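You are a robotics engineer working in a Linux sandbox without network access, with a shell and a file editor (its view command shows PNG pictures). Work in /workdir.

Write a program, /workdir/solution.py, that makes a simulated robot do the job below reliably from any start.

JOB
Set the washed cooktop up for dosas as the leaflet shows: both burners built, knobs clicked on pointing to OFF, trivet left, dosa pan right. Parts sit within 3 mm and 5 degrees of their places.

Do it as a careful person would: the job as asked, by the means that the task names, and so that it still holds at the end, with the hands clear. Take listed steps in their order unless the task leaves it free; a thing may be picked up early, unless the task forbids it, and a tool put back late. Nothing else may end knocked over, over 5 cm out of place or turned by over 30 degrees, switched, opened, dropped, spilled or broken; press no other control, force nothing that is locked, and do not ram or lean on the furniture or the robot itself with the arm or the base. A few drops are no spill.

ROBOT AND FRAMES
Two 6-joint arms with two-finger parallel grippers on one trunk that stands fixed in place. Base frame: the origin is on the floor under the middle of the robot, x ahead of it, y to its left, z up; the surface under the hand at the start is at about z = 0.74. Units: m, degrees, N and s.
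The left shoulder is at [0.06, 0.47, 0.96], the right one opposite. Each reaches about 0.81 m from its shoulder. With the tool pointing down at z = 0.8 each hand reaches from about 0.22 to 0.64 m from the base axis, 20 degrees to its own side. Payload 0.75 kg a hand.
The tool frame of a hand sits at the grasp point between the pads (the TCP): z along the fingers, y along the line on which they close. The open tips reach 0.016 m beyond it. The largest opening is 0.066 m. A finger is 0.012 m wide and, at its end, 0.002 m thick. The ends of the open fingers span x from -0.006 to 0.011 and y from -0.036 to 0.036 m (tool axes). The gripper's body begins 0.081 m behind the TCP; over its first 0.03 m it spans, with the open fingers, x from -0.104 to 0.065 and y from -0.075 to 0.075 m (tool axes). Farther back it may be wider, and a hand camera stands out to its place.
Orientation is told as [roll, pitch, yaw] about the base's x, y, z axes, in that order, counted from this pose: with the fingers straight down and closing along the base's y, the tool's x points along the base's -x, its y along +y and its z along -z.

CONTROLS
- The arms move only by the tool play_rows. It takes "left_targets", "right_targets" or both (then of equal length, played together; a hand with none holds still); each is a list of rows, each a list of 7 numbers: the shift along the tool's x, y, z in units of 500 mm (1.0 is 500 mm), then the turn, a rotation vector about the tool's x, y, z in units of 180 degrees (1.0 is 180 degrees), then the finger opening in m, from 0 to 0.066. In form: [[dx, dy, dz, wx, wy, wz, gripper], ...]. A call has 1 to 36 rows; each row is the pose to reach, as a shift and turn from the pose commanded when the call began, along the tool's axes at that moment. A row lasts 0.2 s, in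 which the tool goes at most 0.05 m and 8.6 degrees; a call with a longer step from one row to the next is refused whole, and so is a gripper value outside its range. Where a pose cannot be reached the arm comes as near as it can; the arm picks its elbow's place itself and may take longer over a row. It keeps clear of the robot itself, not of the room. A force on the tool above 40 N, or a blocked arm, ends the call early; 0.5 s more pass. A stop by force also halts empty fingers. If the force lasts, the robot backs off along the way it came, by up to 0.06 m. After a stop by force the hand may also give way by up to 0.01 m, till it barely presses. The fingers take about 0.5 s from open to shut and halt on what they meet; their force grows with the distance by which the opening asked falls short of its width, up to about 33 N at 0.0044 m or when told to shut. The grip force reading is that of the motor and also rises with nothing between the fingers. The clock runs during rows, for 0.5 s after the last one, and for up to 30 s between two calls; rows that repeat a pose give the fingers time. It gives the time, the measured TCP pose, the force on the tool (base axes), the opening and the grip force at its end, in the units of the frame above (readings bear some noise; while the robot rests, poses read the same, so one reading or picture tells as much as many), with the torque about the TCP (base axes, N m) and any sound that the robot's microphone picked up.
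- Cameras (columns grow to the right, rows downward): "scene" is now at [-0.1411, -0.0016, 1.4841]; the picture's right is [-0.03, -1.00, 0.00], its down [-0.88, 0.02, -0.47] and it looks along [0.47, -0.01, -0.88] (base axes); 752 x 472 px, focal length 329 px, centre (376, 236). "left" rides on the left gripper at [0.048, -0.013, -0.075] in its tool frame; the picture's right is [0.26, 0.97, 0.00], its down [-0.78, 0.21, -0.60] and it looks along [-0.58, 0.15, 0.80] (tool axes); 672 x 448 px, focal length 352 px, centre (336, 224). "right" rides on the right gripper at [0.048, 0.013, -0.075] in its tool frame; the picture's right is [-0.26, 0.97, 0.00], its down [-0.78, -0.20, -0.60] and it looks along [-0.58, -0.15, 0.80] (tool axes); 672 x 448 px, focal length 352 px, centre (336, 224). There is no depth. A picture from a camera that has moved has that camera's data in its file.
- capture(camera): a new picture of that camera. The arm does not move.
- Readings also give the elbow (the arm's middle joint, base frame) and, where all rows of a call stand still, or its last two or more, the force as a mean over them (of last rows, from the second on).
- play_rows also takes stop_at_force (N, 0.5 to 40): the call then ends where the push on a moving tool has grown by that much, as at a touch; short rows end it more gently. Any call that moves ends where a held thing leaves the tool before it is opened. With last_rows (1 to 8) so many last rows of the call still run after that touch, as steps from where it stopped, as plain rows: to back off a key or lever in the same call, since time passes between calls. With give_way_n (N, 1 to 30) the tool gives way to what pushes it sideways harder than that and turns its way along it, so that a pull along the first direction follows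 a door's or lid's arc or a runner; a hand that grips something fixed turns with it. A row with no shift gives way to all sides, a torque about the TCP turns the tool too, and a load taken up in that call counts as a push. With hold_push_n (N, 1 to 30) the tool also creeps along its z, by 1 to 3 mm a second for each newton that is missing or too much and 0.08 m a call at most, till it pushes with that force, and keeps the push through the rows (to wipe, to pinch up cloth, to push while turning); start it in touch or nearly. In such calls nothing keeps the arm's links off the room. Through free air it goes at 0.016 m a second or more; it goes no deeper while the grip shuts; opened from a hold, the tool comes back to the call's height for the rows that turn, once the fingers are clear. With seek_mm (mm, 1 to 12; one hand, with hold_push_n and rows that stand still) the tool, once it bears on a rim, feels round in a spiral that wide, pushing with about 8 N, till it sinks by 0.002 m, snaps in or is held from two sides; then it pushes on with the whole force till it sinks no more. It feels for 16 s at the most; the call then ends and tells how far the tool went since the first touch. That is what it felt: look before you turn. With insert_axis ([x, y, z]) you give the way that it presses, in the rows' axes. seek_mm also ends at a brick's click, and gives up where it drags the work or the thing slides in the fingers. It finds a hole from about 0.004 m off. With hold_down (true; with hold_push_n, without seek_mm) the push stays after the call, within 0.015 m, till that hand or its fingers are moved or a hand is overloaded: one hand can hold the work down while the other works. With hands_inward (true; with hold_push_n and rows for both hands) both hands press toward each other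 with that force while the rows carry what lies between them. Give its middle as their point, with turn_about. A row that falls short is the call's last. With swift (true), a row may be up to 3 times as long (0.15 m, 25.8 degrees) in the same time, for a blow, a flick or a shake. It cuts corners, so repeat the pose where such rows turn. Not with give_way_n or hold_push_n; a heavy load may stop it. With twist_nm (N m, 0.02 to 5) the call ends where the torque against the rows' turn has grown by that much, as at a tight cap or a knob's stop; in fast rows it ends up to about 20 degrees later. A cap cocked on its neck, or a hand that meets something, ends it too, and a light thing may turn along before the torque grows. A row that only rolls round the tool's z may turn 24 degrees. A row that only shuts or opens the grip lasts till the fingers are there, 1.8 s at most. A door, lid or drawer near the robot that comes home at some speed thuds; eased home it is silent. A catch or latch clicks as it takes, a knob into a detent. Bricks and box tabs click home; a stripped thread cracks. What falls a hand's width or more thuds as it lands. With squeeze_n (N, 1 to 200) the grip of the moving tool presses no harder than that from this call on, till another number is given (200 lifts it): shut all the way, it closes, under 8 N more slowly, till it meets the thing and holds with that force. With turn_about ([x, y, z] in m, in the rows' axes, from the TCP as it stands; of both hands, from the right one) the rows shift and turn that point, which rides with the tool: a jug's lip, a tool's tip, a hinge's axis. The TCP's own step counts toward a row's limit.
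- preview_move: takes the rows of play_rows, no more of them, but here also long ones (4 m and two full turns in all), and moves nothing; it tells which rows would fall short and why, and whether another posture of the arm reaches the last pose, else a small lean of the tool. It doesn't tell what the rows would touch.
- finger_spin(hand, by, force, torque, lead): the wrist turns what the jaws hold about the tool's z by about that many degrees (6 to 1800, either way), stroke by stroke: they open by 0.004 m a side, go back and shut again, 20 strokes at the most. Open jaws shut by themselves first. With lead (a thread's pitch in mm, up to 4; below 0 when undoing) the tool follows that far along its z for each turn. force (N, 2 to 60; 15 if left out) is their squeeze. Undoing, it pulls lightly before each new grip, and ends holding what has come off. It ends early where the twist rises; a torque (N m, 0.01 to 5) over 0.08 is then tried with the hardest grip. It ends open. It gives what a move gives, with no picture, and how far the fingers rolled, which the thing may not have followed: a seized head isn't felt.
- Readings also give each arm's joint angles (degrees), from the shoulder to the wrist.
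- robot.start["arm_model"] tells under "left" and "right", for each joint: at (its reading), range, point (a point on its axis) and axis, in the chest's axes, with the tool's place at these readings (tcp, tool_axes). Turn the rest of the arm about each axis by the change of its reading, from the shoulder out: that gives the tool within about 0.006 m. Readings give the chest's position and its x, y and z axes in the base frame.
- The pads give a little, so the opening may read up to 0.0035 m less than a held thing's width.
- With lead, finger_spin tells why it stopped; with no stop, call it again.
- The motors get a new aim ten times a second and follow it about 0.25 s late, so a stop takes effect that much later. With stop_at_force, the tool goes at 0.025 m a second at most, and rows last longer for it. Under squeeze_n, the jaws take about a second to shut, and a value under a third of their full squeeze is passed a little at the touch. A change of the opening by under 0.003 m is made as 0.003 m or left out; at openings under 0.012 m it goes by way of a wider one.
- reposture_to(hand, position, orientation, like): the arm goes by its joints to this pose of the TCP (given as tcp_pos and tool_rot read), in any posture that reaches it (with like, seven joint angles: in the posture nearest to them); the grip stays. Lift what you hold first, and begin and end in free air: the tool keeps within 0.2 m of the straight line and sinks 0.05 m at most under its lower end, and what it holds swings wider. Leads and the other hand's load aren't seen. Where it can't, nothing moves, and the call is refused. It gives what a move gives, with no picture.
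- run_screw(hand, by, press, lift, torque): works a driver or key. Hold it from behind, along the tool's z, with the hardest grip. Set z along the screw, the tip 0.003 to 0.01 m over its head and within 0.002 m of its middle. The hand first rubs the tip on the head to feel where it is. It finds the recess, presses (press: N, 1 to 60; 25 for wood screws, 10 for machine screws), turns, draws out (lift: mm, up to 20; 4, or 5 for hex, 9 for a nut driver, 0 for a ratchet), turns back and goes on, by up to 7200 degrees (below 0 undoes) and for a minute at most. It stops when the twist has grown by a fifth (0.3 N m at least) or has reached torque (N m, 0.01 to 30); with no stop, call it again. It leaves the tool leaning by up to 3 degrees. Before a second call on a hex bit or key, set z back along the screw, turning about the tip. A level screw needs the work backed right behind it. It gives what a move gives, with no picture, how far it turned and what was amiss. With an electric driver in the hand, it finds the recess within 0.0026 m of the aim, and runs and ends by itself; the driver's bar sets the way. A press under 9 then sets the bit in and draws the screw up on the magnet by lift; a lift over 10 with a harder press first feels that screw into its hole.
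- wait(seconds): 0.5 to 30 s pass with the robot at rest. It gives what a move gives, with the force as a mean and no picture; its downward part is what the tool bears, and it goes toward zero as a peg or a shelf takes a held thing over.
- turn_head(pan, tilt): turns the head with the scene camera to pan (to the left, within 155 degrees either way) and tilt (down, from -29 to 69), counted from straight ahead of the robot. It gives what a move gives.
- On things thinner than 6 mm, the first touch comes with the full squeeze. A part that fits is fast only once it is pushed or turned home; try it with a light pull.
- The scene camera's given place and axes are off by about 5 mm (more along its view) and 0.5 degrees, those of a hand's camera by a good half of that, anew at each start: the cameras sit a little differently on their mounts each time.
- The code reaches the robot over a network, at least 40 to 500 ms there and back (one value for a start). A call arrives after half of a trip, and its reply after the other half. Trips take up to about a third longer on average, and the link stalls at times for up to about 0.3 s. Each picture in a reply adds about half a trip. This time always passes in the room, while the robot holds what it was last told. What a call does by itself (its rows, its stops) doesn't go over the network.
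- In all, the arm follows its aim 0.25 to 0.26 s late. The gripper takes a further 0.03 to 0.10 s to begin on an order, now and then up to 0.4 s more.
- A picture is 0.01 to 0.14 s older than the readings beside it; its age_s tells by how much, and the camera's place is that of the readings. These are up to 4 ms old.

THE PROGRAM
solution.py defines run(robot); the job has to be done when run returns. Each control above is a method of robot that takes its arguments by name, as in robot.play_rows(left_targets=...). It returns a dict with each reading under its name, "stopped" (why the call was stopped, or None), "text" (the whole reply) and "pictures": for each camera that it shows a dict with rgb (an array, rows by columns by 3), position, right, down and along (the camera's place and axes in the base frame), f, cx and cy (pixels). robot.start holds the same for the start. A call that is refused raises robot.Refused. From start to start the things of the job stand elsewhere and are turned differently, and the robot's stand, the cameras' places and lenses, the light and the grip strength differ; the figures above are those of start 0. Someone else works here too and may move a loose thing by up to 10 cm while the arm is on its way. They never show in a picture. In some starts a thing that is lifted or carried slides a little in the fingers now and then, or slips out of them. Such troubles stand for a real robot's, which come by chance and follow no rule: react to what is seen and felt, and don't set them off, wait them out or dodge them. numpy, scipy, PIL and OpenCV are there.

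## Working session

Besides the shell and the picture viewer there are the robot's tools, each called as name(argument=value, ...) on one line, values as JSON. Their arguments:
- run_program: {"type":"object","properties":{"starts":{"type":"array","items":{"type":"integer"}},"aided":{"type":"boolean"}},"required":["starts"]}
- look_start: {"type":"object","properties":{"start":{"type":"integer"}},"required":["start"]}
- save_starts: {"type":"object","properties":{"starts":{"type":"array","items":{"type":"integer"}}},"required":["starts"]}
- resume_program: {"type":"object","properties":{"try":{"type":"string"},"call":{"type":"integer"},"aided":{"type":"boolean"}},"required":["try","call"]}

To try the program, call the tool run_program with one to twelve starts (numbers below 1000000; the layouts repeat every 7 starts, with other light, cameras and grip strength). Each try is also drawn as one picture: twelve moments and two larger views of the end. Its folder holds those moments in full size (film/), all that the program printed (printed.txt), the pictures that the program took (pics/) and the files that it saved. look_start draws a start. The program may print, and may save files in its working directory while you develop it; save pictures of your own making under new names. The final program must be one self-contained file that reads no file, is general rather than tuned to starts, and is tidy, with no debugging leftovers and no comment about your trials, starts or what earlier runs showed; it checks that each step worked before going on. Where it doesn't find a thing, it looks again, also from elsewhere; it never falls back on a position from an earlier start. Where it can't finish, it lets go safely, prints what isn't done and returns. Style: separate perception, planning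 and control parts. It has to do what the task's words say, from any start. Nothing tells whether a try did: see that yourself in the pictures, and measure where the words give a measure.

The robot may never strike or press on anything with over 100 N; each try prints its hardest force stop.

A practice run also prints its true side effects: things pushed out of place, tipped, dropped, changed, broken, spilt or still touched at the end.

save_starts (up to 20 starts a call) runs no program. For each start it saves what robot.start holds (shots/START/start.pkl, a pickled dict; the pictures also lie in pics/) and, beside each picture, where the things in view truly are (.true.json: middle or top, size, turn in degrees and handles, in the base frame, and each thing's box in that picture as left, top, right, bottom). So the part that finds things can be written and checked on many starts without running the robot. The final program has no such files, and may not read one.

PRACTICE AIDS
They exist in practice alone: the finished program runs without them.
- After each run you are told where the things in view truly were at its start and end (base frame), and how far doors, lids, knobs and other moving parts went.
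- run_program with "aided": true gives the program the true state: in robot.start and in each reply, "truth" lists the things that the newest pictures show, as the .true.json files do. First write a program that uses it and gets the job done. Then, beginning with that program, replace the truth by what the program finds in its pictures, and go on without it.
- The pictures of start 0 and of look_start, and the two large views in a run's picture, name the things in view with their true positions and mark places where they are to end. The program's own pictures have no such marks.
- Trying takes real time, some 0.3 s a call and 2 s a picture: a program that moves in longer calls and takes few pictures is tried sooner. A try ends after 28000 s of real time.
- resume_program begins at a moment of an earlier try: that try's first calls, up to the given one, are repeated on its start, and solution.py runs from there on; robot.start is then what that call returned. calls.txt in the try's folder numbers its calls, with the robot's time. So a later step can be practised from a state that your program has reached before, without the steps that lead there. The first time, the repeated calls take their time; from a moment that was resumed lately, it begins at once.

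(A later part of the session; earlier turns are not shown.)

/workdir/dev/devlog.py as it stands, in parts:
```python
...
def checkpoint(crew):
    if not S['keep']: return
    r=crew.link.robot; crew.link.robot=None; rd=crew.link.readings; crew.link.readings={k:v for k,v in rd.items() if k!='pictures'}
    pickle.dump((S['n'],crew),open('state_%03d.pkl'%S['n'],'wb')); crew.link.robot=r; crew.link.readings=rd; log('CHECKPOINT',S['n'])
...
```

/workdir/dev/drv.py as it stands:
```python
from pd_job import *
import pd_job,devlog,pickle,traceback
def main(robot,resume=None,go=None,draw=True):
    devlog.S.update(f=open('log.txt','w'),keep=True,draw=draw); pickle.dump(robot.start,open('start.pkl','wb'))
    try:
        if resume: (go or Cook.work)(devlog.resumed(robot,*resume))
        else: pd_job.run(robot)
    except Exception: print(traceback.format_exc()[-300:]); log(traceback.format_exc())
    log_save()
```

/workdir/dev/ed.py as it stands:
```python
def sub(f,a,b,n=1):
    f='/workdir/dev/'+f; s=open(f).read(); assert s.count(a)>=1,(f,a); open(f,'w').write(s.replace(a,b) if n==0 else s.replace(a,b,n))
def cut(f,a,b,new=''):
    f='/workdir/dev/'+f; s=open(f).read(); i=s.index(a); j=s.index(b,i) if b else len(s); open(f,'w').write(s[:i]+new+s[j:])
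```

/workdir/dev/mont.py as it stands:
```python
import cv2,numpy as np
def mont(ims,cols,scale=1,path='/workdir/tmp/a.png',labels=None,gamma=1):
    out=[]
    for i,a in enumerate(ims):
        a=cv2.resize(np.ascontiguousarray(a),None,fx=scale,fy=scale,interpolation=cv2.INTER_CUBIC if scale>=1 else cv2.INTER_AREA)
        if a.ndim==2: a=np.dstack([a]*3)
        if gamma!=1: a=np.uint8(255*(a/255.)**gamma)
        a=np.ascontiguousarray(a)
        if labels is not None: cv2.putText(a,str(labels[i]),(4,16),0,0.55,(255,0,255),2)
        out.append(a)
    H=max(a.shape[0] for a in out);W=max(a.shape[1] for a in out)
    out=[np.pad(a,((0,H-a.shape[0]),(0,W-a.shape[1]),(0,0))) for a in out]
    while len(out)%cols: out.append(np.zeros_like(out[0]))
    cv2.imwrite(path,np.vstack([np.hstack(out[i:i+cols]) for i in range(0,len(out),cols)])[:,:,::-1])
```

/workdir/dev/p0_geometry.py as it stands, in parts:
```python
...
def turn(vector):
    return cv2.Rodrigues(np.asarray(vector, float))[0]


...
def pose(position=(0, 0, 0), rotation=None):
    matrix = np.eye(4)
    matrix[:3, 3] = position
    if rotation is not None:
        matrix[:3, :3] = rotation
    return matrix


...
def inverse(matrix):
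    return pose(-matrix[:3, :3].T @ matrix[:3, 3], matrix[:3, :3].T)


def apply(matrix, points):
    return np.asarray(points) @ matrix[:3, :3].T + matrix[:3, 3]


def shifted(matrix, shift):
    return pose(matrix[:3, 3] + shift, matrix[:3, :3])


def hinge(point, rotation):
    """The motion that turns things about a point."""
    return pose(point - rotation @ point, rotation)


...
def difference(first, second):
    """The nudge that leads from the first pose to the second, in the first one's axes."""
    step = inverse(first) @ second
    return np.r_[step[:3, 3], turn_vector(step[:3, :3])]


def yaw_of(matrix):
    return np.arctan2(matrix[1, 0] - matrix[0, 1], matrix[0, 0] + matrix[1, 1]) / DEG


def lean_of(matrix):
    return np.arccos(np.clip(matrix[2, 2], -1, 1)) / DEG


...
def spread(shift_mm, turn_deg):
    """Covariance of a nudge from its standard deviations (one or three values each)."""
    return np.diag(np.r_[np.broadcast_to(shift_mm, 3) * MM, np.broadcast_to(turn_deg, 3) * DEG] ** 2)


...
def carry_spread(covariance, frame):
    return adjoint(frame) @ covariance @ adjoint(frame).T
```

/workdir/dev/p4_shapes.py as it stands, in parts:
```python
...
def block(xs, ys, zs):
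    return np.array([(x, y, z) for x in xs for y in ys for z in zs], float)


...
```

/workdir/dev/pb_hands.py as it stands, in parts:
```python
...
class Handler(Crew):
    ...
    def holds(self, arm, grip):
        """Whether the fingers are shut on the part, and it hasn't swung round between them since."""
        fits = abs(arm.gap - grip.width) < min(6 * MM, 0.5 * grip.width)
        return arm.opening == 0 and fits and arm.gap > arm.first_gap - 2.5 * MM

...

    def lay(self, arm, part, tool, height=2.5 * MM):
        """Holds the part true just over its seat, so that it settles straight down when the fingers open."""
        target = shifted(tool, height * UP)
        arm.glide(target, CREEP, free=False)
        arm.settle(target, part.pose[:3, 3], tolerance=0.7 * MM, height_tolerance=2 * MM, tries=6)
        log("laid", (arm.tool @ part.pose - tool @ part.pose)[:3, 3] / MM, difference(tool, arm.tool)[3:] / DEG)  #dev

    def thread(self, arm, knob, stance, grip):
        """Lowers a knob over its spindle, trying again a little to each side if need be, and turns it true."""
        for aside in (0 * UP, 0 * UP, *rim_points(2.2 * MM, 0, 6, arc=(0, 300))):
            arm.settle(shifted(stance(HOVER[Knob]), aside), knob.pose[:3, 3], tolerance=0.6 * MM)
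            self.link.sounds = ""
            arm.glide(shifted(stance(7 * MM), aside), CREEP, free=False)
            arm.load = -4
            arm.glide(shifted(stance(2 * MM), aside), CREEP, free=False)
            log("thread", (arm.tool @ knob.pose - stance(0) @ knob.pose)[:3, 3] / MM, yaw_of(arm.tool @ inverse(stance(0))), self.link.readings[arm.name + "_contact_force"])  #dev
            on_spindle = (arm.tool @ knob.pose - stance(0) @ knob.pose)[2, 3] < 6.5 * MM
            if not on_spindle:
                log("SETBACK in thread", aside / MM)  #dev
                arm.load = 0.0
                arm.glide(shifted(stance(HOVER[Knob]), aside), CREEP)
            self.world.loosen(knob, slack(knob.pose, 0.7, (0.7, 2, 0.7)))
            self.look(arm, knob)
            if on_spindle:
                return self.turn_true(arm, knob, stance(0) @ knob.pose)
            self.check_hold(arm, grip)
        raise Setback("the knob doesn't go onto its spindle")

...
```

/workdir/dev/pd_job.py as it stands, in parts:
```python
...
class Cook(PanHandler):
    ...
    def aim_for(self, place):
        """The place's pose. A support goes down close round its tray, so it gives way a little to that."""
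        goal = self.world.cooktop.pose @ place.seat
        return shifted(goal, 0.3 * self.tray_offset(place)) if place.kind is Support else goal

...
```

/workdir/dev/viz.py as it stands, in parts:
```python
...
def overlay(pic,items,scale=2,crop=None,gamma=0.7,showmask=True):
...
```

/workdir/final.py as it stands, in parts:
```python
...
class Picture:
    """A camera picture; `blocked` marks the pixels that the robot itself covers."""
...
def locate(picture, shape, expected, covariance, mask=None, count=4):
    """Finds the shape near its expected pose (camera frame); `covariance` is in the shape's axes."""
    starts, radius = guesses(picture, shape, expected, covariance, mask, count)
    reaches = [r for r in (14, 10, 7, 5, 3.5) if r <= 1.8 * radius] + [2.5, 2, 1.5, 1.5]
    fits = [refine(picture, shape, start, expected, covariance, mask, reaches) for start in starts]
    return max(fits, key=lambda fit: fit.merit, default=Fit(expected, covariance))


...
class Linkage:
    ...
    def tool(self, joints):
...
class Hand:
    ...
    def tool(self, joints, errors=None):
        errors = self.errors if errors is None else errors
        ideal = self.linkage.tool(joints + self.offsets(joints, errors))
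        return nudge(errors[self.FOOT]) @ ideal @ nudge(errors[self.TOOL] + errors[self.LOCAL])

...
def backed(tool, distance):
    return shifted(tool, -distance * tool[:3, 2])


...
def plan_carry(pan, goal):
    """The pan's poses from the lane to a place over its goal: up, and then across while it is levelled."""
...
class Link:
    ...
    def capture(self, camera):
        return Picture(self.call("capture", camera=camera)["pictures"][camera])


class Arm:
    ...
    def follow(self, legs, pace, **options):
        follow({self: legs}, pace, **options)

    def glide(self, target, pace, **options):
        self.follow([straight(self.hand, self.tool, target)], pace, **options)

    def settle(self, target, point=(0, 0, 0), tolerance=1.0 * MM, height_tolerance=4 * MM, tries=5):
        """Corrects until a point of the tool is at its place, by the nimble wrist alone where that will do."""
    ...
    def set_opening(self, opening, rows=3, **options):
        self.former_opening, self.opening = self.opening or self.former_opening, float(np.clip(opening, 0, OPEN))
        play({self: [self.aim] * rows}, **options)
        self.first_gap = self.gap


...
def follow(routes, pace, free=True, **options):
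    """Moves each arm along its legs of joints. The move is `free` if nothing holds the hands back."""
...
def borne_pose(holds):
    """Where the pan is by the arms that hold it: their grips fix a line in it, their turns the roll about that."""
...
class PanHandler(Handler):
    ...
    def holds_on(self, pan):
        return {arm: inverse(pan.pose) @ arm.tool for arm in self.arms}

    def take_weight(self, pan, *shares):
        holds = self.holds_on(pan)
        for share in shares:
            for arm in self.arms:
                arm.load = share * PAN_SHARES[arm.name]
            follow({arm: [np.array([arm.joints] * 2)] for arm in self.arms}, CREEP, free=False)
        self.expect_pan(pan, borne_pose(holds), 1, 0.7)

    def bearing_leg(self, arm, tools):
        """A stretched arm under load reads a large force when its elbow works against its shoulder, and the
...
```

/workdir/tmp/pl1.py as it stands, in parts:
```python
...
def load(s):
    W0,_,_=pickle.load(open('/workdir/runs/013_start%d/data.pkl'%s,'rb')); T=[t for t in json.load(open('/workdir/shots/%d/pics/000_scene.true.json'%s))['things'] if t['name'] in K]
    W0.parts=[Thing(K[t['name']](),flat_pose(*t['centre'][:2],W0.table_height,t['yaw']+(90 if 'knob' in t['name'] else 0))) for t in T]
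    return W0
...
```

View /workdir/tmp/a.png

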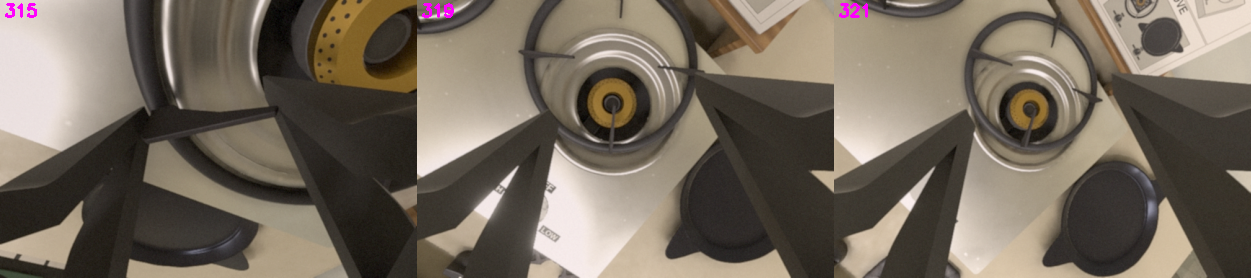

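```bash
cd /workdir/dev; python3 - <<'E'
from ed import *
cut('pb_hands.py','    def lay(self','    def thread(','''    def lay(self, arm, part, tool, height=2.5 * MM):
        """Holds the part true just over its seat, so that it settles straight down when the fingers open.
        The lead that the arm takes on against a touch is not kept, as it would drive a finger into the part."""
        target, bias = shifted(tool, height * UP), arm.bias
        arm.glide(target, CREEP, free=False)
        arm.settle(target, part.pose[:3, 3], tolerance=0.7 * MM, height_tolerance=2 * MM, tries=6)
        arm.bias = bias
        log("laid", (arm.tool @ part.pose - tool @ part.pose)[:3, 3] / MM, difference(tool, arm.tool)[3:] / DEG)  #dev

''')
E
cat p7_paths.py
```

```text
from p6_search import *  #dev

# ======================================================================================
# Planning 1: what stands in the way, and paths that keep clear of it.
# ======================================================================================

OPEN = 0.066
FINGERTIP = np.array([0.0042, 0.0, 0.016])
EASE = 0.012 * UP


def lattice(xs, ys, zs, step=0.015):
    axes = [np.linspace(low, high, int(np.ceil((high - low) / step)) + 1) for low, high in (xs, ys, zs)]
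    return block(*axes)


def shell(xs, ys, zs):
    points = lattice(xs, ys, zs)
    return points[np.isclose(points[:, :, None], np.array([xs, ys, zs])).any((1, 2))]


BODY = np.vstack([shell((-0.104, 0.065), (-0.075, 0.075), (-0.115, -0.081)),
                  shell((0.03, 0.07), (-0.035, 0.035), (-0.1, -0.066)),
                  lattice((-0.11, 0.07), (-0.06, 0.06), (-0.15, -0.15), 0.03),
                  lattice((-0.05, 0.05), (-0.05, 0.05), (-0.24, -0.24), 0.05)])


def finger_points(gap, shares=(0, 0.1, 0.2, 0.35, 0.5, 0.75, 1, 1.25)):
    """Points along the edges of both fingers, in the tool frame."""
    tip = np.array([(-0.6, 0, 16), (9, 0, 16), (9, 2.5, 16), (-0.6, 2.5, 16)])
    root = np.array([(-21, 5, -40), (21, 5, -40), (21, 27, -40), (-21, 27, -40)])
    points = np.vstack([tip + share * (root - tip) for share in shares])
    return np.vstack([Fingers(gap).points(points, side) for side in (-1, 1)])


class Relief:
    """The height of the table and of all that stands on it, as a map."""
    CELL, CORNER, SIZE = 0.0025, np.array([-0.3, -1.0]), (600, 800)

    def __init__(self, world, without=()):
        cooktop = world.cooktop.pose
        self.heights = np.full(self.SIZE, world.table_height, np.float32)
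        self.paint(apply(cooktop, Cooktop.hulls[0]))
        for y in (-Cooktop.BURNER_Y, Cooktop.BURNER_Y):
            self.paint(apply(cooktop, rim_points(Cooktop.WELL_RADIUS, Cooktop.SOCKET_TOP, 40, (0, y))), sunk=True)
            self.paint(apply(cooktop, rim_points(0.004, 0.017, 8, (Cooktop.DIAL_X, y))))
        for hull in Cooktop.SURROUNDINGS:
            self.paint(apply(cooktop, hull))
        for hull in (PLATFORM, *ARM_BASES):
            self.paint(hull)
        for part in world.parts:
            if part.pose is not None and part.holder is None and part not in without:
                for hull in part.shape.hulls:
                    self.paint(apply(part.pose, hull))
        self._widened = {}

    def cells(self, points):
        return np.rint((points[..., :2] - self.CORNER) / self.CELL).astype(np.int32)

    def paint(self, hull, sunk=False):
        cells = self.cells(hull).clip(0, np.subtract(self.SIZE, 1))
        low, high = cells.min(0), cells.max(0) + 1
        patch, top = self.heights[low[0]:high[0], low[1]:high[1]], hull[:, 2].max()
        mask = np.zeros(patch.shape, np.uint8)
        cv2.fillConvexPoly(mask, cv2.convexHull(np.int32((cells - low)[:, ::-1])), 1)
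        patch[(mask > 0) & (sunk | (patch < top))] = top

    def above(self, points, berth):
        """The points' heights over the highest thing within `berth` of each."""
        radius = round(berth / self.CELL)
        if radius not in self._widened:
            self._widened[radius] = widened(self.heights, radius)
        cells = self.cells(points).clip(0, np.subtract(self.SIZE, 1))
        return points[..., 2] - self._widened[radius][cells[..., 0], cells[..., 1]]


def leg_through(hand, tools):
    """The joints through tool poses that lie close together, or None if they leave the arm's range."""
    leg = [hand.joints_for(tool) for tool in tools]
    margins = [joint_margin(joints) for joints in leg]
    if not min(margins) > min(margins[0] - 2, -4) or np.abs(np.diff(leg, axis=0)).max() > 60:
        return None
    return np.array(leg)


def improved(joints, miss, free):
    """The joints after a step of the free ones that makes `miss(joints)` least."""
    steps = np.eye(6)[free]
    slopes = np.array([miss(joints + 0.01 * step) - miss(joints) for step in steps]).T / 0.01
    return joints - np.linalg.lstsq(slopes, miss(joints), rcond=None)[0] @ steps


def with_joint_at_rest(hand, leg, resting):
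    """A leg that takes the fingertips the same way; the hand turns a little instead of that joint."""
    def miss(joints):
        here = hand.tool(joints)
        return np.r_[apply(here, FINGERTIP) - apply(wanted, FINGERTIP), 0.02 * difference(wanted, here)[3:]]

    steps, free = [leg[0]], np.delete(range(6), resting)
    for wanted in map(hand.tool, leg[1:]):
        steps.append(reduce(lambda joints, _: improved(joints, miss, free), range(3), steps[-1]))
    return np.array(steps)


def straight(hand, first, last):
    shift, rotation = last[:3, 3] - first[:3, 3], turn_vector(first[:3, :3].T @ last[:3, :3])
    shares = np.linspace(0, 1, 2 + int(norm(shift) / 0.02 + norm(rotation) / 0.15))
    return leg_through(hand, [pose(first[:3, 3] + s * shift, first[:3, :3] @ turn(s * rotation)) for s in shares])


def sweep(hand, first, last, steady=False):
    """The joints from one pose to another at an even height; if `steady`, with no more tilting than is needed."""
    ends = [hand.joints_for(first), hand.joints_for(last)]
    if joint_margin(ends[1]) < -4:
        return None
    leg = []
    for share in np.linspace(0, 1, 3 + int(np.abs(ends[1] - ends[0]).max() / 5)):
        joints = ends[0] + share * (ends[1] - ends[0])
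        tool = hand.tool(joints)
        if steady:
            wrist, level = apply(tool, (0, 0, -HAND)), unit(first[2, :3] + share * (last[2, :3] - first[2, :3]))
            axes = turn(np.cross(tool[:3, :3] @ level, UP)) @ tool[:3, :3]
            tool = pose(wrist + HAND * axes[:, 2], axes)
        tool[2, 3] = first[2, 3] + share * (last[2, 3] - first[2, 3])
        evened = hand.joints_for(tool)
        leg.append(evened if joint_margin(evened) > -4 and np.abs(evened - joints).max() < 40 else joints)
    return np.array(leg)


def raised(hand, tool, height):
    """The pose lifted to a height, and drawn toward the shoulder where that is out of reach."""
    lifted = shifted(tool, UP * max(height - tool[2, 3], 0))
    inward = unit(hand.linkage.shoulder - apply(lifted, (0, 0, -HAND))) * [1, 1, 0]
    for back in np.arange(0, 0.1, 0.01):
        if joint_margin(hand.joints_for(shifted(lifted, back * inward))) > 0:
            return shifted(lifted, back * inward)
    return lifted


def route(hand, relief, first, last, carried=None, clearance=0.02):
    """Legs that lead up, across as low as is clear, and down again; None if there are none."""
    points = np.vstack([BODY, finger_points(OPEN)])
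    if carried is not None:
        points = np.vstack([points, apply(carried.pose, carried.shape.skin)])
    height = min(first[2, 3], last[2, 3])
    while height < 1.25:
        start, end = raised(hand, first, height), raised(hand, last, height)
        legs = [straight(hand, first, start), sweep(hand, start, end, carried is not None), straight(hand, end, last)]
        if any(leg is None for leg in legs):
            return None
        between = np.vstack([legs[1], (legs[1][1:] + legs[1][:-1]) / 2])
        room = min(relief.above(apply(hand.tool(joints), points), 0.015).min() for joints in between)
        if room >= clearance:
            return legs
        height += np.clip(clearance - room, 0.01, 0.03)
    return None


def way_out(relief, shape, part_pose):
    """The least shift that eases a part off the table and out from under and beside whatever stands higher."""
    points = apply(part_pose, shape.skin) + EASE
    for distance in np.arange(0, 0.041, 0.005) if part_pose[2, 3] < relief.heights.min() + 0.02 else ():
        shifts = [distance * rot_z(heading)[:, 0] for heading in range(0, 360, 20)]
        clear = [shift for shift in shifts if relief.above(points + shift, 0.0075).min() > 0]
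        if clear:
            return clear[np.argmax(np.array(clear) @ np.mean(clear, axis=0))] + EASE
    return EASE


def tool_facing(heading, tilt, spin):
    """Tool axes with the fingers leaning by `tilt` toward `heading`, then rolled by `spin`."""
    return rot_z(heading) @ rot_y(-tilt) @ rot_z(spin) @ FINGERS_DOWN


def heading_to(hand, point):
    x, y = point[:2] - hand.linkage.shoulder[:2]
    return math.atan2(y, x) / DEG


def viewpoints(hand, relief, target, distance, elevation=80, heading=None):
    """Tool poses, best first, from which the camera sees a point clear of the fingers."""
    sight = hand.mount[:3, :3] @ unit(np.array([0, -0.12, 1]))
    points, found = np.vstack([BODY, finger_points(OPEN)]), []
    for tilt in range(-30, 61, 10):
        for spin in range(-165, 166, 15):
            axes = tool_facing(heading_to(hand, target), tilt, spin)
            way = axes @ sight
            tool = pose(target - distance * way - axes @ hand.mount[:3, 3], axes)
            margin = joint_margin(hand.joints_for(tool))
            if margin > 3 and relief.above(apply(tool, points), 0.02).min() > 0.03:
                cost = abs(math.asin(-way[2]) / DEG - elevation) + 0.04 * abs(spin) + max(12 - margin, 0)
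                if heading is not None:
                    cost += 0.3 * abs(wrap(math.atan2(way[1], way[0]) / DEG - heading))
                found.append((cost, tool))
    return [tool for _, tool in sorted(found, key=lambda entry: entry[0])]
```

```bash
cd /workdir; cat dev/p6_search.py; sed -n '/def predict/,/def observe/p' dev/p5_world.py
```

```text
from p5_world import *  #dev

# ======================================================================================
# Perception 4: searching a picture for parts whose place isn't known.
# ======================================================================================

TABLE_X, TABLE_Y, TILE = (0.15, 0.95), (-0.8, 0.7), 0.1


@dataclass
class Sighting:
    shape: Part
    pose: np.ndarray
    merit: float


def floors(world, points):
    """The height of the table or the cooktop at these points."""
    x, y, _ = apply(inverse(world.cooktop.pose), points).T
    on_top = (Cooktop.FRONT < x) & (x < Cooktop.BACK) & (np.abs(y) < Cooktop.HALF_WIDTH)
    return world.table_height + on_top * Cooktop.ABOVE_TABLE


def scan_tile(world, view, shape, middle, mask):
    """The best-matching (score, pose) of a shape within one tile of the table or the cooktop."""
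    picture, from_base = view.picture, inverse(view.eye)
    pixel_size = norm(apply(from_base, middle)) / picture.focal
    radius = int(np.clip(np.rint(3.2 * MM / pixel_size), 1, 5))
    steps = np.linspace(-TILE / 2, TILE / 2, int(TILE / (1.5 * radius * pixel_size)) + 2)
    places = middle + block(steps, steps, (0,))
    places = places[np.abs(floors(world, places) - middle[2]) < MM]
    places = places[picture.shows(picture.project(apply(from_base, places)), picture.blocked * 0, border=-60)]
    best = (0.0, None)
    for yaw in shape.scan_turns if len(places) else ():
        placed = from_base @ flat_pose(*middle, yaw)
        trace = Trace(picture, shape.outline(inverse(placed)[:3, 3]), placed, whole=True, most=90)
        if len(trace.pixels) < 8:
            continue
        pixels = picture.project(np.float32(trace.points) + np.float32((places - middle) @ from_base[:3, :3].T)[:, None])
        seen = picture.shows(pixels, mask) * trace.weight / trace.weight.sum()
        scores = (edge_strength(picture, trace, pixels, radius) * seen).sum(1) / np.maximum(seen.sum(1), 0.7)
        if scores.max() > best[0]:
            best = (scores.max(), flat_pose(*places[scores.argmax()], yaw))
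    return best


def sight(view, shape, near, mask, askew=False, head_start=0.0):
    """Fits the shape close to a pose, whichever way it is turned; the pose's own turn gets the head start."""
    covariance = spread((4, 4, 2), (0.6, 0.6, 8 if shape.period else 0.1)) + askew * shape.askew
    fits = [locate(view.picture, shape, inverse(view.eye) @ near @ flat_pose(0, 0, 0, yaw), covariance, mask, count=2)
            for yaw in range(0, shape.period or 1, 30)]
    fit = max(fits, key=lambda fit: fit.merit + head_start * (fit is fits[0]))
    whole = Trace(view.picture, shape.outline(inverse(fit.pose)[:3, 3]), fit.pose, whole=True).weight.sum()
    found = view.eye @ fit.pose
    merit = fit.support * min(fit.length / (0.6 * whole + 1e-6), 1) / shape.least_support
    return Sighting(shape, found if askew else flat_pose(*found[:2, 3], near[2, 3], yaw_of(found)), merit)


def search(world, view, shape, near, count, askew, reach=0.17):
    """Sightings of a shape anywhere in the picture, or within `reach` of a point."""
    tiles = block(np.arange(*TABLE_X, TILE), np.arange(*TABLE_Y, TILE), (0,)) + [TILE / 2, TILE / 2, 0]
    if near is not None:
        tiles = tiles[np.hypot(*(tiles - near)[:, :2].T) < reach + TILE / 2]
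    levels = {height: world.hidden(view, height + shape.height, lambda thing: thing is world.cooktop)
              for height in (world.table_height, world.cooktop.pose[2, 3])}
    peaks = [(*scan_tile(world, view, shape, tile + height * UP, mask), mask)
             for tile in tiles for height, mask in levels.items()
             if norm(tile + height * UP - view.eye[:3, 3]) < 14 * shape.radius + 0.6]
    tried, sightings = [], []
    for score, where, mask in sorted(peaks, key=lambda peak: -peak[0]):
        if score < 0.2 or len(tried) == count or taken(world, shape, where, askew):
            continue
        if all(norm((where - other)[:3, 3]) > 0.015 for other in tried):
            found = sight(view, shape, where, mask, askew)
            tried.append(found.pose)
            log("  sighting", shape.name, found.pose[:3, 3] / MM, score, found.merit)  #dev
            rivals = {type(part.shape): part.shape for part in world.parts
                      if 0.7 < part.shape.radius / shape.radius < 1.4 and type(part.shape) is not type(shape)}
            if found.merit >= view.camera.least_merit and all(
                    sight(view, rival, found.pose, mask).merit < found.merit for rival in rivals.values()):
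                sightings.append(found)
    return sightings


def taken(world, shape, where, askew):
    """Whether a known part already lies there. One that lies askew may do so on a larger one."""
    return any(norm((part.pose - where)[:2, 3]) < 0.55 * (part.shape.radius + shape.radius)
               and (part.shape.name == shape.name or abs(part.pose[2, 3] - where[2, 3]) < 0.004)
               and not (askew and part.shape.radius > 1.5 * shape.radius)
               for part in world.parts if part.pose is not None and part.holder is None)


def adopt(world, view, part, sighting, askew):
    """Takes a sighting for a missing part, if it bears a closer look."""
    if not taken(world, sighting.shape, sighting.pose, askew):
        part.shape = sighting.shape
        world.put(part, sighting.pose, leeway(part.shape, (8, 8, 1.5), 0.4, 4) + askew * part.shape.askew)
        if not world.observe(view, part):
            part.pose = None
        else: log("found", type(part.shape).__name__, part.pose[:3, 3] / MM, yaw_of(part.pose), lean_of(part.pose), sighting.merit, askew)  #dev


def discover(world, view, near=None):
    """Searches a picture for the parts that are missing. They may have toppled; one that has fallen may lie askew."""
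    for name in dict.fromkeys(part.shape.name for part in world.parts if part.pose is None):
        missing = [part for part in world.parts if part.pose is None and part.shape.name == name]
        missing.sort(key=lambda part: not part.fallen)
        askew = missing[0].fallen
        sightings = [sighting for shape in missing[0].shape.guises
                     for sighting in search(world, view, shape, near, 2 + len(missing), askew)]
        for sighting, part in product(sorted(sightings, key=lambda sighting: -sighting.merit), missing):
            if part.pose is None:
                adopt(world, view, part, sighting, askew)
    def predict(self, view, thing):
        """Where the thing should show, how sure that is, and how it depends on the filter's state."""
        errors = view.camera.errors
        expected = self.relative(view, thing, errors)
        slopes = np.zeros((6, len(self.covariance)))
        slopes[:, self.span[thing]] = np.eye(6)
        if thing.holder is None:
            for index, step in zip(self.span[view.camera], np.eye(len(errors)) * 1e-5):
                slopes[:, index] = difference(expected, self.relative(view, thing, errors + step)) / 1e-5
        return expected, slopes @ self.covariance @ slopes.T + FIT_FLOOR, slopes

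    def hidden(self, view, top, counts):
        """The pixels where the robot, or one of the things that count, may cover what ends at the height `top`."""
        mask, from_base = np.zeros_like(view.picture.blocked), inverse(view.eye)
        for other in filter(counts, [self.cooktop] + self.parts):
            if other.pose is None or other.holder not in (None, view.camera):
                continue
            placed = other.pose if other.holder is None else view.eye @ inverse(other.holder.mount) @ other.pose
            for hull in other.shape.hulls:
                points = apply(placed, hull)
                if points[:, 2].max() > top - 0.002 and not (other is self.cooktop and top > placed[2, 3] - 0.02):
                    paint_hull(mask, view.picture, apply(from_base, points))
        if top < PLATFORM[0, 2] - 0.01:
            paint_hull(mask, view.picture, apply(from_base, PLATFORM))
        return widened(mask, 2) | view.picture.blocked

    def share_in_sight(self, view, thing):
        """How much of the thing's outline the picture should show."""
        expected = self.relative(view, thing, view.camera.errors)
        if expected[2, 3] < 0.02:
            return 0.0
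        outline = thing.shape.outline(inverse(expected)[:3, 3])
        return len(Trace(view.picture, outline, expected, self.mask_for(view, thing)).pixels) / max(len(outline), 1)

    def mask_for(self, view, thing):
        expected = self.relative(view, thing, view.camera.errors)
        return self.hidden(view, (view.eye @ expected)[2, 3] + thing.shape.height, lambda other: other is not thing)

    def match(self, view, thing):
        """How well the thing's outline fits the picture, without taking anything in."""
        return locate(view.picture, thing.shape, *self.predict(view, thing)[:2], self.mask_for(view, thing)).merit

    def observe(self, view, thing, strictness=1.0):
```

```bash
cd /workdir; cat > tmp/t_p61.py <<'E'
import sys; sys.path.insert(0,'/workdir/dev')
from drv import *
def go(c):
    place=c.places[-1]; pan=place.part; goal=c.aim_for(place)
    c.take_weight(pan,0.35,0.7,1)
    up,across=plan_carry(pan,goal); holds=c.holds_on(pan)
    for i in range(0,12,2):
        try: follow({arm:[c.bearing_leg(arm,[s@h for s in up[i:i+2]])] for arm,h in holds.items()},0.7*SLOW)
        except Setback as e: print(e)
        c.link.capture('scene'); t=[t for t in devlog.S['truth'] if 'dosa' in t['name']][0]
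        R=c.link.readings
        print(i,t['centre'],t['yaw'],t['tilt'],'by hands',apply(borne_pose(holds),(0,0,0.012)).round(3),[round(a.gap*1000,1) for a in c.arms],R['left_contact_force'],R['right_contact_force'],R['left_gripper_force'],R['right_gripper_force'])
    c.link.capture('left'); c.link.capture('right')
def run(robot): main(robot,('077_start61',418),go,draw=False)
E
cp tmp/t_p61.py solution.py
```

```text
(no output)
```

resume_program(try="077_start61", call=418, aided=true)

```text
start 61: the program ran to its end; ended at 1214 s after 17 calls; force stops 0; side effects: hob pan is still touched; picture: runs/079_start61/film.png
truly, at the start (base frame, m): burner cup middle [0.348, 0.085, 0.776], turned -108.0 degrees; washed drip tray middle [0.288, 0.23, 0.747], turned -90.0 degrees; brass burner crown middle [0.341, -0.128, 0.748], turned -126.0 degrees; washed pan support middle [0.613, 0.321, 0.755], turned -93.0 degrees; burner cup middle [0.327, -0.003, 0.776], turned -108.0 degrees; washed drip tray middle [0.299, -0.509, 0.747], turned -105.0 degrees; brass burner crown middle [0.226, -0.068, 0.748], turned -88.0 degrees; washed pan support middle [0.345, 0.455, 0.755], turned -40.0 degrees; washed trivet middle [0.281, -0.291, 0.745], turned -87.0 degrees; washed dosa pan middle [0.624, -0.47, 0.753], turned -6.0 degrees; cooktop knob middle [0.219, 0.051, 0.756], turned -21.0 degrees; cooktop knob middle [0.247, -0.145, 0.756], turned 176.0 degrees
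truly, at the end (base frame, m): burner cup middle [0.585, 0.085, 0.8], turned -152.0 degrees; washed drip tray middle [0.585, 0.085, 0.83], turned -58.0 degrees; brass burner crown middle [0.585, -0.185, 0.838], turned -126.0 degrees; washed pan support middle [0.585, -0.186, 0.85], turned -135.0 degrees; burner cup middle [0.585, -0.185, 0.8], turned -75.0 degrees; washed drip tray middle [0.585, -0.185, 0.83], turned -76.0 degrees; brass burner crown middle [0.586, 0.084, 0.838], turned 23.0 degrees; washed pan support middle [0.584, 0.084, 0.85], turned 135.0 degrees; washed trivet middle [0.585, 0.085, 0.866], turned -90.0 degrees; washed dosa pan middle [0.298, -0.155, 0.982], turned -81.0 degrees; cooktop knob middle [0.419, 0.085, 0.853], turned -90.0 degrees; cooktop knob middle [0.419, -0.185, 0.853], turned -90.0 degrees
0 [0.292, -0.154, 0.863] -82.0 80 by hands [ 0.3  -0.15  0.89] [6.4, 4.5] [-2.0, 4.3, -2.0] [-0.2, 0.6, -5.8] 29.2 29.0
2 [0.297, -0.155, 0.884] -82.0 77 by hands [ 0.3  -0.15  0.91] [6.2, 4.5] [5.7, -4.3, -8.6] [-1.9, -1.9, -3.7] 28.7 28.5
4 [0.296, -0.156, 0.909] -82.0 75 by hands [ 0.3  -0.15  0.94] [6.2, 4.5] [-1.3, 3.1, -10.3] [-1.7, 0.0, -5.7] 28.9 27.9
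6 [0.298, -0.155, 0.933] -82.0 73 by hands [ 0.3  -0.15  0.96] [6.2, 4.2] [4.9, -3.7, -8.0] [-0.2, -1.6, -4.4] 28.7 28.6
8 [0.298, -0.155, 0.957] -81.0 71 by hands [ 0.3  -0.15  0.99] [6.4, 4.2] [2.1, 0.2, -11.0] [-1.0, -1.2, -3.9] 29.1 28.9
10 [0.298, -0.155, 0.982] -81.0 68 by hands [ 0.3  -0.15  1.01] [6.4, 4.2] [3.2, -3.6, -8.4] [-2.5, -2.0, -3.5] 29.6 29.1
```

```bash
cd /workdir; python3 - <<E
import sys,glob,pickle,numpy as np; sys.path.insert(0,'/workdir/dev')
from mont import mont
L=pickle.load(open('runs/079_start61/log.pkl','rb'))
P=[(i,list(r['pictures'].values())[0]['rgb']) for i,(n,k,r) in enumerate(L) if n=='capture']
ims=[np.uint8(P[i][1])[100:400,150:600] for i in (0,1,5)]+[np.uint8(p[1])[::3,::3].repeat(2,0).repeat(2,1)[:300,:450] for p in P[6:]]
ims=[np.pad(a,((0,300-a.shape[0]),(0,450-a.shape[1]),(0,0))) for a in ims]
mont(ims,3,1,labels=list(range(5)),gamma=.7)
E
```

```text
(no output)
```

View /workdir/tmp/a.png

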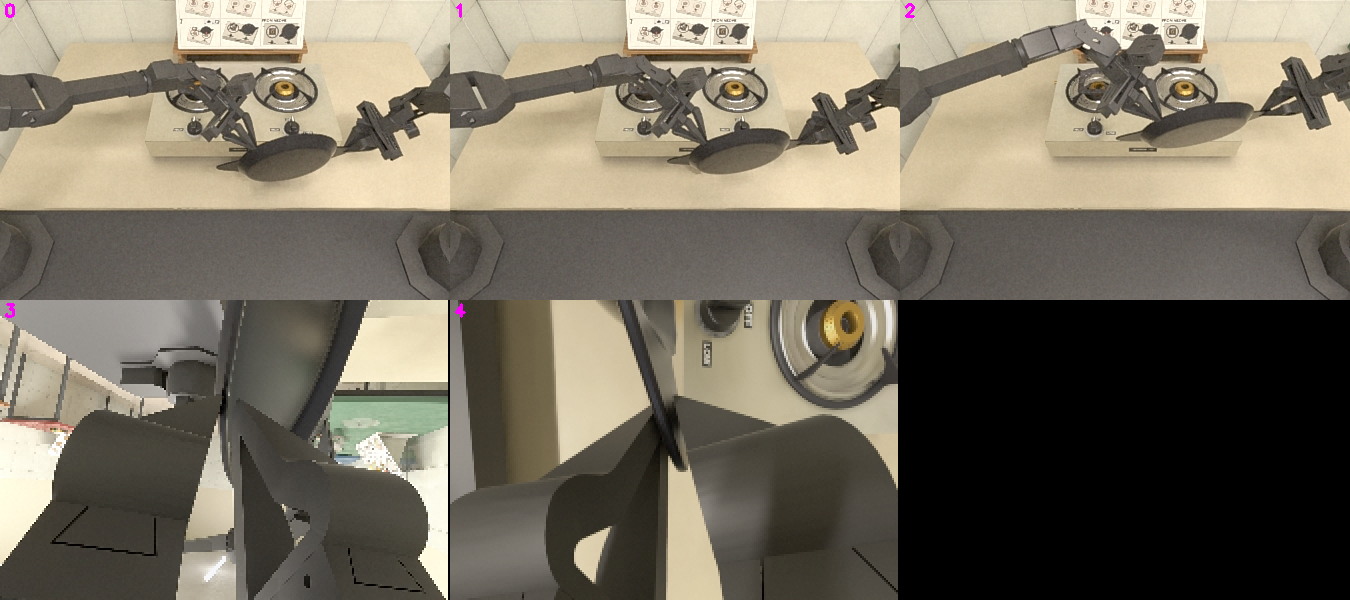

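```bash
cd /workdir; sed -n '/^def locate/,/^def [a-k]/p' dev/p1_edges.py | head -60; sed -n '/^def spread/,/^def /p;/^def leeway/,/^def /p;/^def slack/,/^def /p' dev/p*.py | grep -v "^$" | head -40; cat > tmp/t_p60.py <<'E'
import sys; sys.path.insert(0,'/workdir/dev')
from drv import *
def go(c):
    place=c.places[-1]; pan=place.part; goal=c.aim_for(place); left,right=c.arms
    def show(i):
        view=c.world.view(c.link.capture('scene'),c.world.head); t=[t for t in devlog.S['truth'] if 'dosa' in t['name']][0]; R=c.link.readings
        print(i,t['centre'],t['yaw'],t['tilt'],[round(a.gap*1000,1) for a in c.arms],R['left_contact_force'],R['right_contact_force'])
    show('before'); tools={a:a.tool for a in c.arms}; checkpoint(c)
    c.take_weight(pan,0.35,0.7,1)
    up,across=plan_carry(pan,goal); holds=c.holds_on(pan)
    for i in range(0,3):
        if i==1: right.opening=0.014
        try: follow({arm:[c.bearing_leg(arm,[s@h for s in up[i:i+1]])] for arm,h in holds.items()},0.7*SLOW)
        except Setback as e: print(e)
        show(i)
    right.load=0; right.set_opening(0.03); right.glide(backed(right.tool,NEAR),SLOW); show('right away')
    left.load=0; left.glide(tools[left],SLOW,free=False); show('left back'); checkpoint(c)
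    c.link.capture('left'); c.link.capture('right')
def run(robot): main(robot,('077_start60',415),go,draw=False)
E
cp tmp/t_p60.py solution.py
```

```text
def locate(picture, shape, expected, covariance, mask=None, count=4):
    """Finds the shape near its expected pose (camera frame); `covariance` is in the shape's axes."""
    starts, radius = guesses(picture, shape, expected, covariance, mask, count)
    reaches = [r for r in (14, 10, 7, 5, 3.5) if r <= 1.8 * radius] + [2.5, 2, 1.5, 1.5]
    fits = [refine(picture, shape, start, expected, covariance, mask, reaches) for start in starts]
    return max(fits, key=lambda fit: fit.merit, default=Fit(expected, covariance))


def circle(radius, height, sign, channel=GREY, weight=1.0, step=1.2 * MM, centre=(0, 0), arc=(0, 360)):
def spread(shift_mm, turn_deg):
    """Covariance of a nudge from its standard deviations (one or three values each)."""
    return np.diag(np.r_[np.broadcast_to(shift_mm, 3) * MM, np.broadcast_to(turn_deg, 3) * DEG] ** 2)
def adjoint(frame):
def leeway(shape, shift_mm, lean_deg, yaw_deg):
    """The spread of a part's pose; a round part's yaw doesn't matter."""
    return spread(shift_mm, (lean_deg, lean_deg, yaw_deg if shape.period else 0.05))
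def slack(held, shift_mm, turn_deg):
def slack(held, shift_mm, turn_deg):
    """The spread of a held part's pose, from how it may shift and turn about the fingertips, in tool axes."""
    return carry_spread(spread(shift_mm, turn_deg), inverse(held) @ pose((0.004, 0, 0.008))) + FIT_FLOOR
class HeadCamera:
    name, least_merit = "scene", 1.3
    prior = spread((5, 5, 8), 0.5)
    def __init__(self):
        self.errors = np.zeros(6)
    def viewpoint(self, picture, errors):
        return picture.camera @ nudge(errors)
class Hand:
    """Where a hand and its camera truly are. `errors` holds the joints' zero offsets, the flex of shoulder
    and elbow, fixed nudges of the arm's foot and tool, and a nudge that only holds near the present posture."""
    least_merit = 1.15
    FOOT, TOOL, LOCAL = slice(8, 14), slice(14, 20), slice(20, 26)
    LOCAL_SPREAD = spread(0.45, 0.15)
    prior = block_diag(np.diag([1.5, 1.3, 1.3, 2.5, 2.5, 3.2, 0.25, 0.3]) ** 2,
                       spread((3, 3, 2), 0.1), spread(0.8, 0.25), LOCAL_SPREAD)
    def __init__(self, name, start):
        self.name, self.side = name, SIDES[name]
        self.linkage = Linkage(self.side, np.add(start["chest position"], start["arm_model"][name]["point"][1]))
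        self.mount = self.told_mount = nominal_mount(self.side)
        camera = Picture(start["pictures"][name]).camera
        self.reading_offset = (read_tool(start, name) @ self.told_mount - camera)[:3, 3]
        self.errors = np.zeros(len(self.prior))
        self.last_joints = np.zeros(6)
    def offsets(self, joints, errors):
        return errors[:6] + np.r_[0, errors[6:8], 0, 0, 0] * gravity_sag(joints)
    def tool(self, joints, errors=None):
        errors = self.errors if errors is None else errors
        ideal = self.linkage.tool(joints + self.offsets(joints, errors))
        return nudge(errors[self.FOOT]) @ ideal @ nudge(errors[self.TOOL] + errors[self.LOCAL])
```

resume_program(try="077_start60", call=415, aided=true)

```text
start 60: the program ran to its end; ended at 1176 s after 17 calls; force stops 0; side effects: hob pan is still touched; picture: runs/080_start60/film.png
truly, at the start (base frame, m): burner cup middle [0.372, 0.129, 0.776], turned -101.0 degrees; washed drip tray middle [0.322, 0.268, 0.747], turned -90.0 degrees; brass burner crown middle [0.375, -0.067, 0.748], turned -125.0 degrees; washed pan support middle [0.702, 0.396, 0.755], turned -62.0 degrees; burner cup middle [0.375, 0.034, 0.776], turned -85.0 degrees; washed drip tray middle [0.336, -0.459, 0.747], turned -90.0 degrees; brass burner crown middle [0.288, -0.023, 0.748], turned -95.0 degrees; washed pan support middle [0.4, 0.527, 0.755], turned -42.0 degrees; washed trivet middle [0.293, -0.246, 0.745], turned -95.0 degrees; washed dosa pan middle [0.648, -0.463, 0.753], turned 7.0 degrees; cooktop knob middle [0.291, 0.063, 0.756], turned -36.0 degrees; cooktop knob middle [0.272, -0.107, 0.756], turned -175.0 degrees
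truly, at the end (base frame, m): washed drip tray middle [0.636, 0.135, 0.83], turned 60.0 degrees; brass burner crown middle [0.636, -0.135, 0.838], turned -55.0 degrees; washed pan support middle [0.636, -0.134, 0.85], turned -135.0 degrees; burner cup middle [0.635, -0.135, 0.8], turned -51.0 degrees; washed drip tray middle [0.636, -0.136, 0.83], turned -20.0 degrees; washed pan support middle [0.635, 0.135, 0.85], turned 135.0 degrees; washed trivet middle [0.636, 0.136, 0.866], turned -88.0 degrees; washed dosa pan middle [0.351, -0.118, 0.838], turned -72.0 degrees; cooktop knob middle [0.469, 0.135, 0.853], turned -89.0 degrees; cooktop knob middle [0.469, -0.135, 0.853], turned -91.0 degrees
before [0.32, -0.16, 0.861] -85.0 80 [6.0, 5.5] [1.8, -1.2, -0.4] [1.6, -4.4, 1.1]
0 [0.313, -0.163, 0.874] -82.0 80 [5.0, 4.7] [2.0, -0.6, -9.3] [3.4, -1.6, -7.7]
1 [0.326, -0.129, 0.843] -78.0 60 [4.5, 13.8] [10.5, -15.8, -12.0] [-1.1, -0.3, -1.0]
2 [0.332, -0.124, 0.842] -76.0 59 [4.3, 13.8] [14.0, -18.9, -19.8] [1.6, 0.6, 0.4]
right away [0.333, -0.123, 0.843] -76.0 59 [4.5, 29.7] [13.9, -18.5, -18.8] [0.9, -0.5, -1.6]
left back [0.351, -0.118, 0.838] -72.0 56 [3.7, 29.7] [-4.0, 2.4, -5.3] [-0.5, 0.3, -1.2]
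```

```bash
cd /workdir; sed -n '/^def guesses/,/^def locate/p' dev/p1_edges.py; sed -n '/^class Fit/,/^def /p' dev/p1_edges.py; sed -n '/^def carry_spread/,/^def /p' dev/p0_geometry.py; sed -n '/    def put/,/    def predict/p' dev/p5_world.py; ls runs/080_start60; cat dev/viz.py | head -30
```

```text
def guesses(picture, shape, expected, covariance, mask, count):
    """The poses within the expected spread at which the outline matches best, on a coarse grid."""
    trace = Trace(picture, shape.outline(inverse(expected)[:3, 3]), expected, mask, most=160)
    if len(trace.pixels) < 8:
        return [], 0
    root = np.linalg.cholesky(covariance)
    share = np.sqrt(trace.weight / trace.weight.sum())[:, None]
    _, sizes, axes = np.linalg.svd(share * trace.across @ root, full_matrices=False)
    for radius in (2, 3, 4, 6, 8, 11):
        halves = np.floor(2.6 * sizes / radius + 0.4).astype(int)
        if np.prod(2.0 * halves + 1) < 16000:
            break
    grid = np.stack(np.meshgrid(*(np.arange(-h, h + 1) * radius / max(s, 1e-9) for h, s in zip(halves, sizes))), -1)
    grid = grid.reshape(-1, 6)
    grid = grid[np.linalg.norm(grid, axis=1) < 3.3]
    deltas = grid @ axes @ root.T
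    pixels = np.float32(trace.pixels) + (np.float32(deltas) @ np.float32(trace.motion).reshape(-1, 6).T
                                         ).reshape(len(grid), -1, 2)
    score = edge_strength(picture, trace, pixels, radius) @ trace.weight / trace.weight.sum() - 0.006 * (grid ** 2).sum(1)
    best = []
    for _ in range(count if radius < 6 else 3 * count):
        index = np.argmax(score)
        if np.isfinite(score[index]):
            best.append(expected @ nudge(deltas[index]))
        score[np.linalg.norm((grid - grid[index]) * sizes, axis=1) < 1.8 * radius] = -np.inf
    return best, radius


def locate(picture, shape, expected, covariance, mask=None, count=4):
class Fit:
    """A shape's pose in the camera's frame, with the share of its outline that was found there."""
    pose: np.ndarray
    covariance: np.ndarray
    support: float = 0.0
    length: float = 0.0
    surprise: float = 0.0

    @property
    def merit(self):
        return self.support - 0.004 * self.surprise ** 2


class Trace:
    """An outline as it falls on the picture: pixels, normals, and their change with a nudge."""

    def __init__(self, picture, outline, placed, mask=None, whole=False, most=np.inf, step=2.5):
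        points = apply(placed, outline.points)
        pixels = picture.project(points)
        keep = np.flatnonzero((points[:, 2] > 0.02) & (whole | picture.shows(pixels, mask)))
        keep = keep[np.linspace(0, len(keep) - 1, min(len(keep), most)).astype(int)]
        outline, points, pixels = outline[keep], points[keep], pixels[keep]
        depth = points[:, 2]
        slope = np.zeros((len(points), 2, 3))
        slope[:, 0, 0] = slope[:, 1, 1] = 1
        slope[:, :, 2] = -points[:, :2] / depth[:, None]
        slope = (slope * (picture.focal / depth)[:, None, None]) @ placed[:3, :3]
        along = np.einsum("nij,nj->ni", slope, outline.tangent)
        normal = unit(np.c_[along[:, 1], -along[:, 0]])
        normal *= np.where(np.einsum("ni,nij,nj->n", normal, slope, outline.out) < 0, -1, 1)[:, None]
        self.outline, self.points, self.pixels, self.normal = outline, points, pixels, normal
        self.weight = outline.weight * np.minimum(np.linalg.norm(along, axis=1) / step, 1.0)
        self.motion = np.concatenate([slope, np.cross(outline.points[:, None], slope)], axis=2)
        self.across = np.einsum("ni,nij->nj", normal, self.motion)


def nearest_edges(picture, trace, reach):
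def carry_spread(covariance, frame):
    return adjoint(frame) @ covariance @ adjoint(frame).T
    def put(self, thing, where, covariance, holder=None):
        """Starts a thing's estimate afresh. That of a free part is relative to the cooktop."""
        thing.pose, thing.holder = where, holder
        own, cooktop = self.span[thing], self.span[self.cooktop]
        free = holder is None and thing is not self.cooktop
        tie = adjoint(inverse(where) @ self.cooktop.pose) if free else np.zeros((6, 6))
        self.covariance[own, :] = tie @ self.covariance[cooktop, :]
        self.covariance[:, own] = self.covariance[:, cooktop] @ tie.T
        self.loosen(thing, covariance)

    def loosen(self, thing, covariance):
        self.covariance[np.ix_(self.span[thing], self.span[thing])] += covariance

    def fade_local_error(self, hand, joints):
        kept = np.exp(-np.abs(joints - hand.last_joints).max() / 30)
        hand.last_joints = joints
        hand.errors[hand.LOCAL] *= kept
        local = self.span[hand][hand.LOCAL]
        self.covariance[local, :] *= kept
        self.covariance[:, local] *= kept
        self.covariance[np.ix_(local, local)] += (1 - kept ** 2) * hand.LOCAL_SPREAD

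    def view(self, picture, camera, gap=0.0):
        if camera is not self.head:
            self.fade_local_error(camera, camera.joints_in(picture))
            picture.blocked = widened(Fingers(gap).cover(picture, inverse(camera.mount)), 4)
        return View(picture, camera, gap)

    def relative(self, view, thing, errors):
        """The thing's pose in the camera's frame."""
        if thing.holder is not None:
            return inverse(thing.holder.mount) @ thing.pose
        return inverse(view.camera.viewpoint(view.picture, errors)) @ thing.pose

    def predict(self, view, thing):
calls.txt
film
film.png
log.pkl
log.txt
pics
printed.txt
solution.py
start.pkl
state_416.pkl
state_430.pkl
from p1_edges import *
from mont import mont
def overlay(pic,items,scale=2,crop=None,gamma=0.7,showmask=True):
    "items: (shape,pose,mask)"
    a=np.uint8(255*(pic.rgb/255.)**gamma); a=cv2.resize(a,None,fx=scale,fy=scale,interpolation=cv2.INTER_CUBIC); allp=[]
    for shape,P,mask in items:
        m=pic.blocked if mask is None else mask
        if showmask:
            for c in cv2.findContours(m,cv2.RETR_LIST,cv2.CHAIN_APPROX_NONE)[0]: cv2.polylines(a,[np.int32((c+.5)*scale)],True,(0,120,255),1)
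        t=Trace(pic,shape.outline(inverse(P)[:3,3]),P,mask)
        if len(t.pixels)==0: continue
        off,cl=nearest_edges(pic,t,1.5); allp.append(t.pixels)
        for p,o,c in zip(t.pixels,off,cl):
            q=(p+.5)*scale-.5; cv2.circle(a,(int(round(q[0]*8)),int(round(q[1]*8))),6,(0,255,0) if abs(o)<1 and c>.3 else (255,0,0),-1,shift=3)
    if crop and allp:
        p=np.vstack(allp); c=(p.min(0)+p.max(0))/2; x0=int(np.clip(c[0]-crop[0]/2,0,pic.width-crop[0])*scale); y0=int(np.clip(c[1]-crop[1]/2,0,pic.height-crop[1])*scale)
        a=a[y0:y0+int(crop[1]*scale),x0:x0+int(crop[0]*scale)]
    return a
def bundle(obs,make,par,free,iters=6,reach=(4,3,2.5,2,1.5,1.5),verbose=True):
    "obs: dicts pic,pose,expected,cov,mask,(arg). make(par,obs)->shape with a point count independent of par. Refines par and poses."
    par=dict(par)
    for it,rc in enumerate(reach):
        Hs=np.eye(len(free))*1e4; gs=np.zeros(len(free)); sup=[]
        for o in obs:
            sh=make(par,o); f=refine(o['pic'],sh,o['pose'],o['expected'],o['cov'],o.get('mask'),[rc,rc]); o['pose']=f.pose; o['fit']=f; sup.append(f.support)
            eye=inverse(f.pose)[:3,3]; t=Trace(o['pic'],sh.outline(eye),f.pose,o.get('mask'))
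            if len(t.pixels)<8: continue
            off,cl=nearest_edges(o['pic'],t,rc); w=t.weight*cl/(1+(off/(0.5*rc))**2)**2/0.75**2; J=[]
            from scipy.spatial import cKDTree
            for k in free:
```

```bash
cd /workdir; cat > tmp/sw1.py <<'E'
import sys; sys.path.insert(0,'/workdir/dev')
from drv import *
from viz import overlay
from mont import mont
import time
ims=[]
for run,st,picks in (('080_start60','080_start60/state_416.pkl',(0,1,2,5)),('079_start61','077_start61/state_418.pkl',(0,5))):
    n,c=pickle.load(open('runs/'+st,'rb')); L=pickle.load(open('runs/'+run+'/log.pkl','rb')); pan=c.places[-1].part; w=c.world
    holds=c.holds_on(pan); P=[];
    for name,k,r in L:
        if 'left_tcp_pos' in r: rd=r
        if name=='capture' and 'scene' in r['pictures']: P.append((r,rd if 'rd' in dir() else c.link.readings))
    for i in picks:
        r,rd=P[i]; c.link.readings=rd if i or run[:3]=='079' else c.link.readings; view=w.view(Picture(r['pictures']['scene']),w.head)
        arm=c.arms[0] if run[:3]=='080' else c.arms[1]
        here=arm.tool@inverse(holds[arm]); pivot=apply(holds[arm],FINGERTIP); t0=time.time()
        cov=carry_spread(spread(4,6),pose(pivot)); fits=[]
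        for a in block(*[(-15,0,15)]*3):
            e=inverse(view.eye)@here@hinge(pivot,turn(a*DEG))
            fits.append((locate(view.picture,pan.shape,e,cov,None,count=2),a))
        f,a=max(fits,key=lambda x:x[0].merit); W=view.eye@f.pose; t=[t for t in r['truth'] if 'dosa' in t['name']][0]
        print(run,i,a,'sup %.2f'%f.support,'next',np.round(sorted([x[0].support for x in fits])[::-1][1:6],2),(apply(W,(0,0,.012))-t['centre'])*1000,'lean',round(lean_of(W)),t['tilt'],'yaw',round(yaw_of(W)),t['yaw'],'%.1fs'%(time.time()-t0))
        ims.append(overlay(view.picture,[(pan.shape,f.pose,None)],2,crop=(220,130)))
mont(ims,3,1,labels=list(range(len(ims))))
E
python3 tmp/sw1.py
```

```text
080_start60 0 [0. 0. 0.] sup 0.71 next [0.71 0.71 0.71 0.71 0.71] [-4.6  -0.93 -0.69] lean 82 80 yaw -78 -85.0 0.7s
080_start60 1 [0. 0. 0.] sup 0.69 next [0.69 0.69 0.69 0.69 0.69] [-5.1  -0.48  0.17] lean 83 80 yaw -75 -82.0 0.7s
080_start60 2 [15.  0. 15.] sup 0.56 next [0.47 0.45 0.44 0.44 0.43] [-12.33 -14.9   12.01] lean 60 60 yaw -70 -78.0 0.7s
080_start60 5 [15.  0. 15.] sup 0.62 next [0.49 0.45 0.43 0.43 0.43] [-15.66  -9.94   7.83] lean 59 56 yaw -65 -72.0 0.7s
079_start61 0 [  0.   0. -15.] sup 0.61 next [0.61 0.61 0.6  0.6  0.6 ] [  5.65  -2.36 -12.93] lean 84 80 yaw -90 -82.0 0.7s
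079_start61 5 [-15.   0.   0.] sup 0.71 next [0.71 0.71 0.61 0.61 0.6 ] [-11.39   0.57   5.89] lean 71 68 yaw -81 -81.0 0.8s
```

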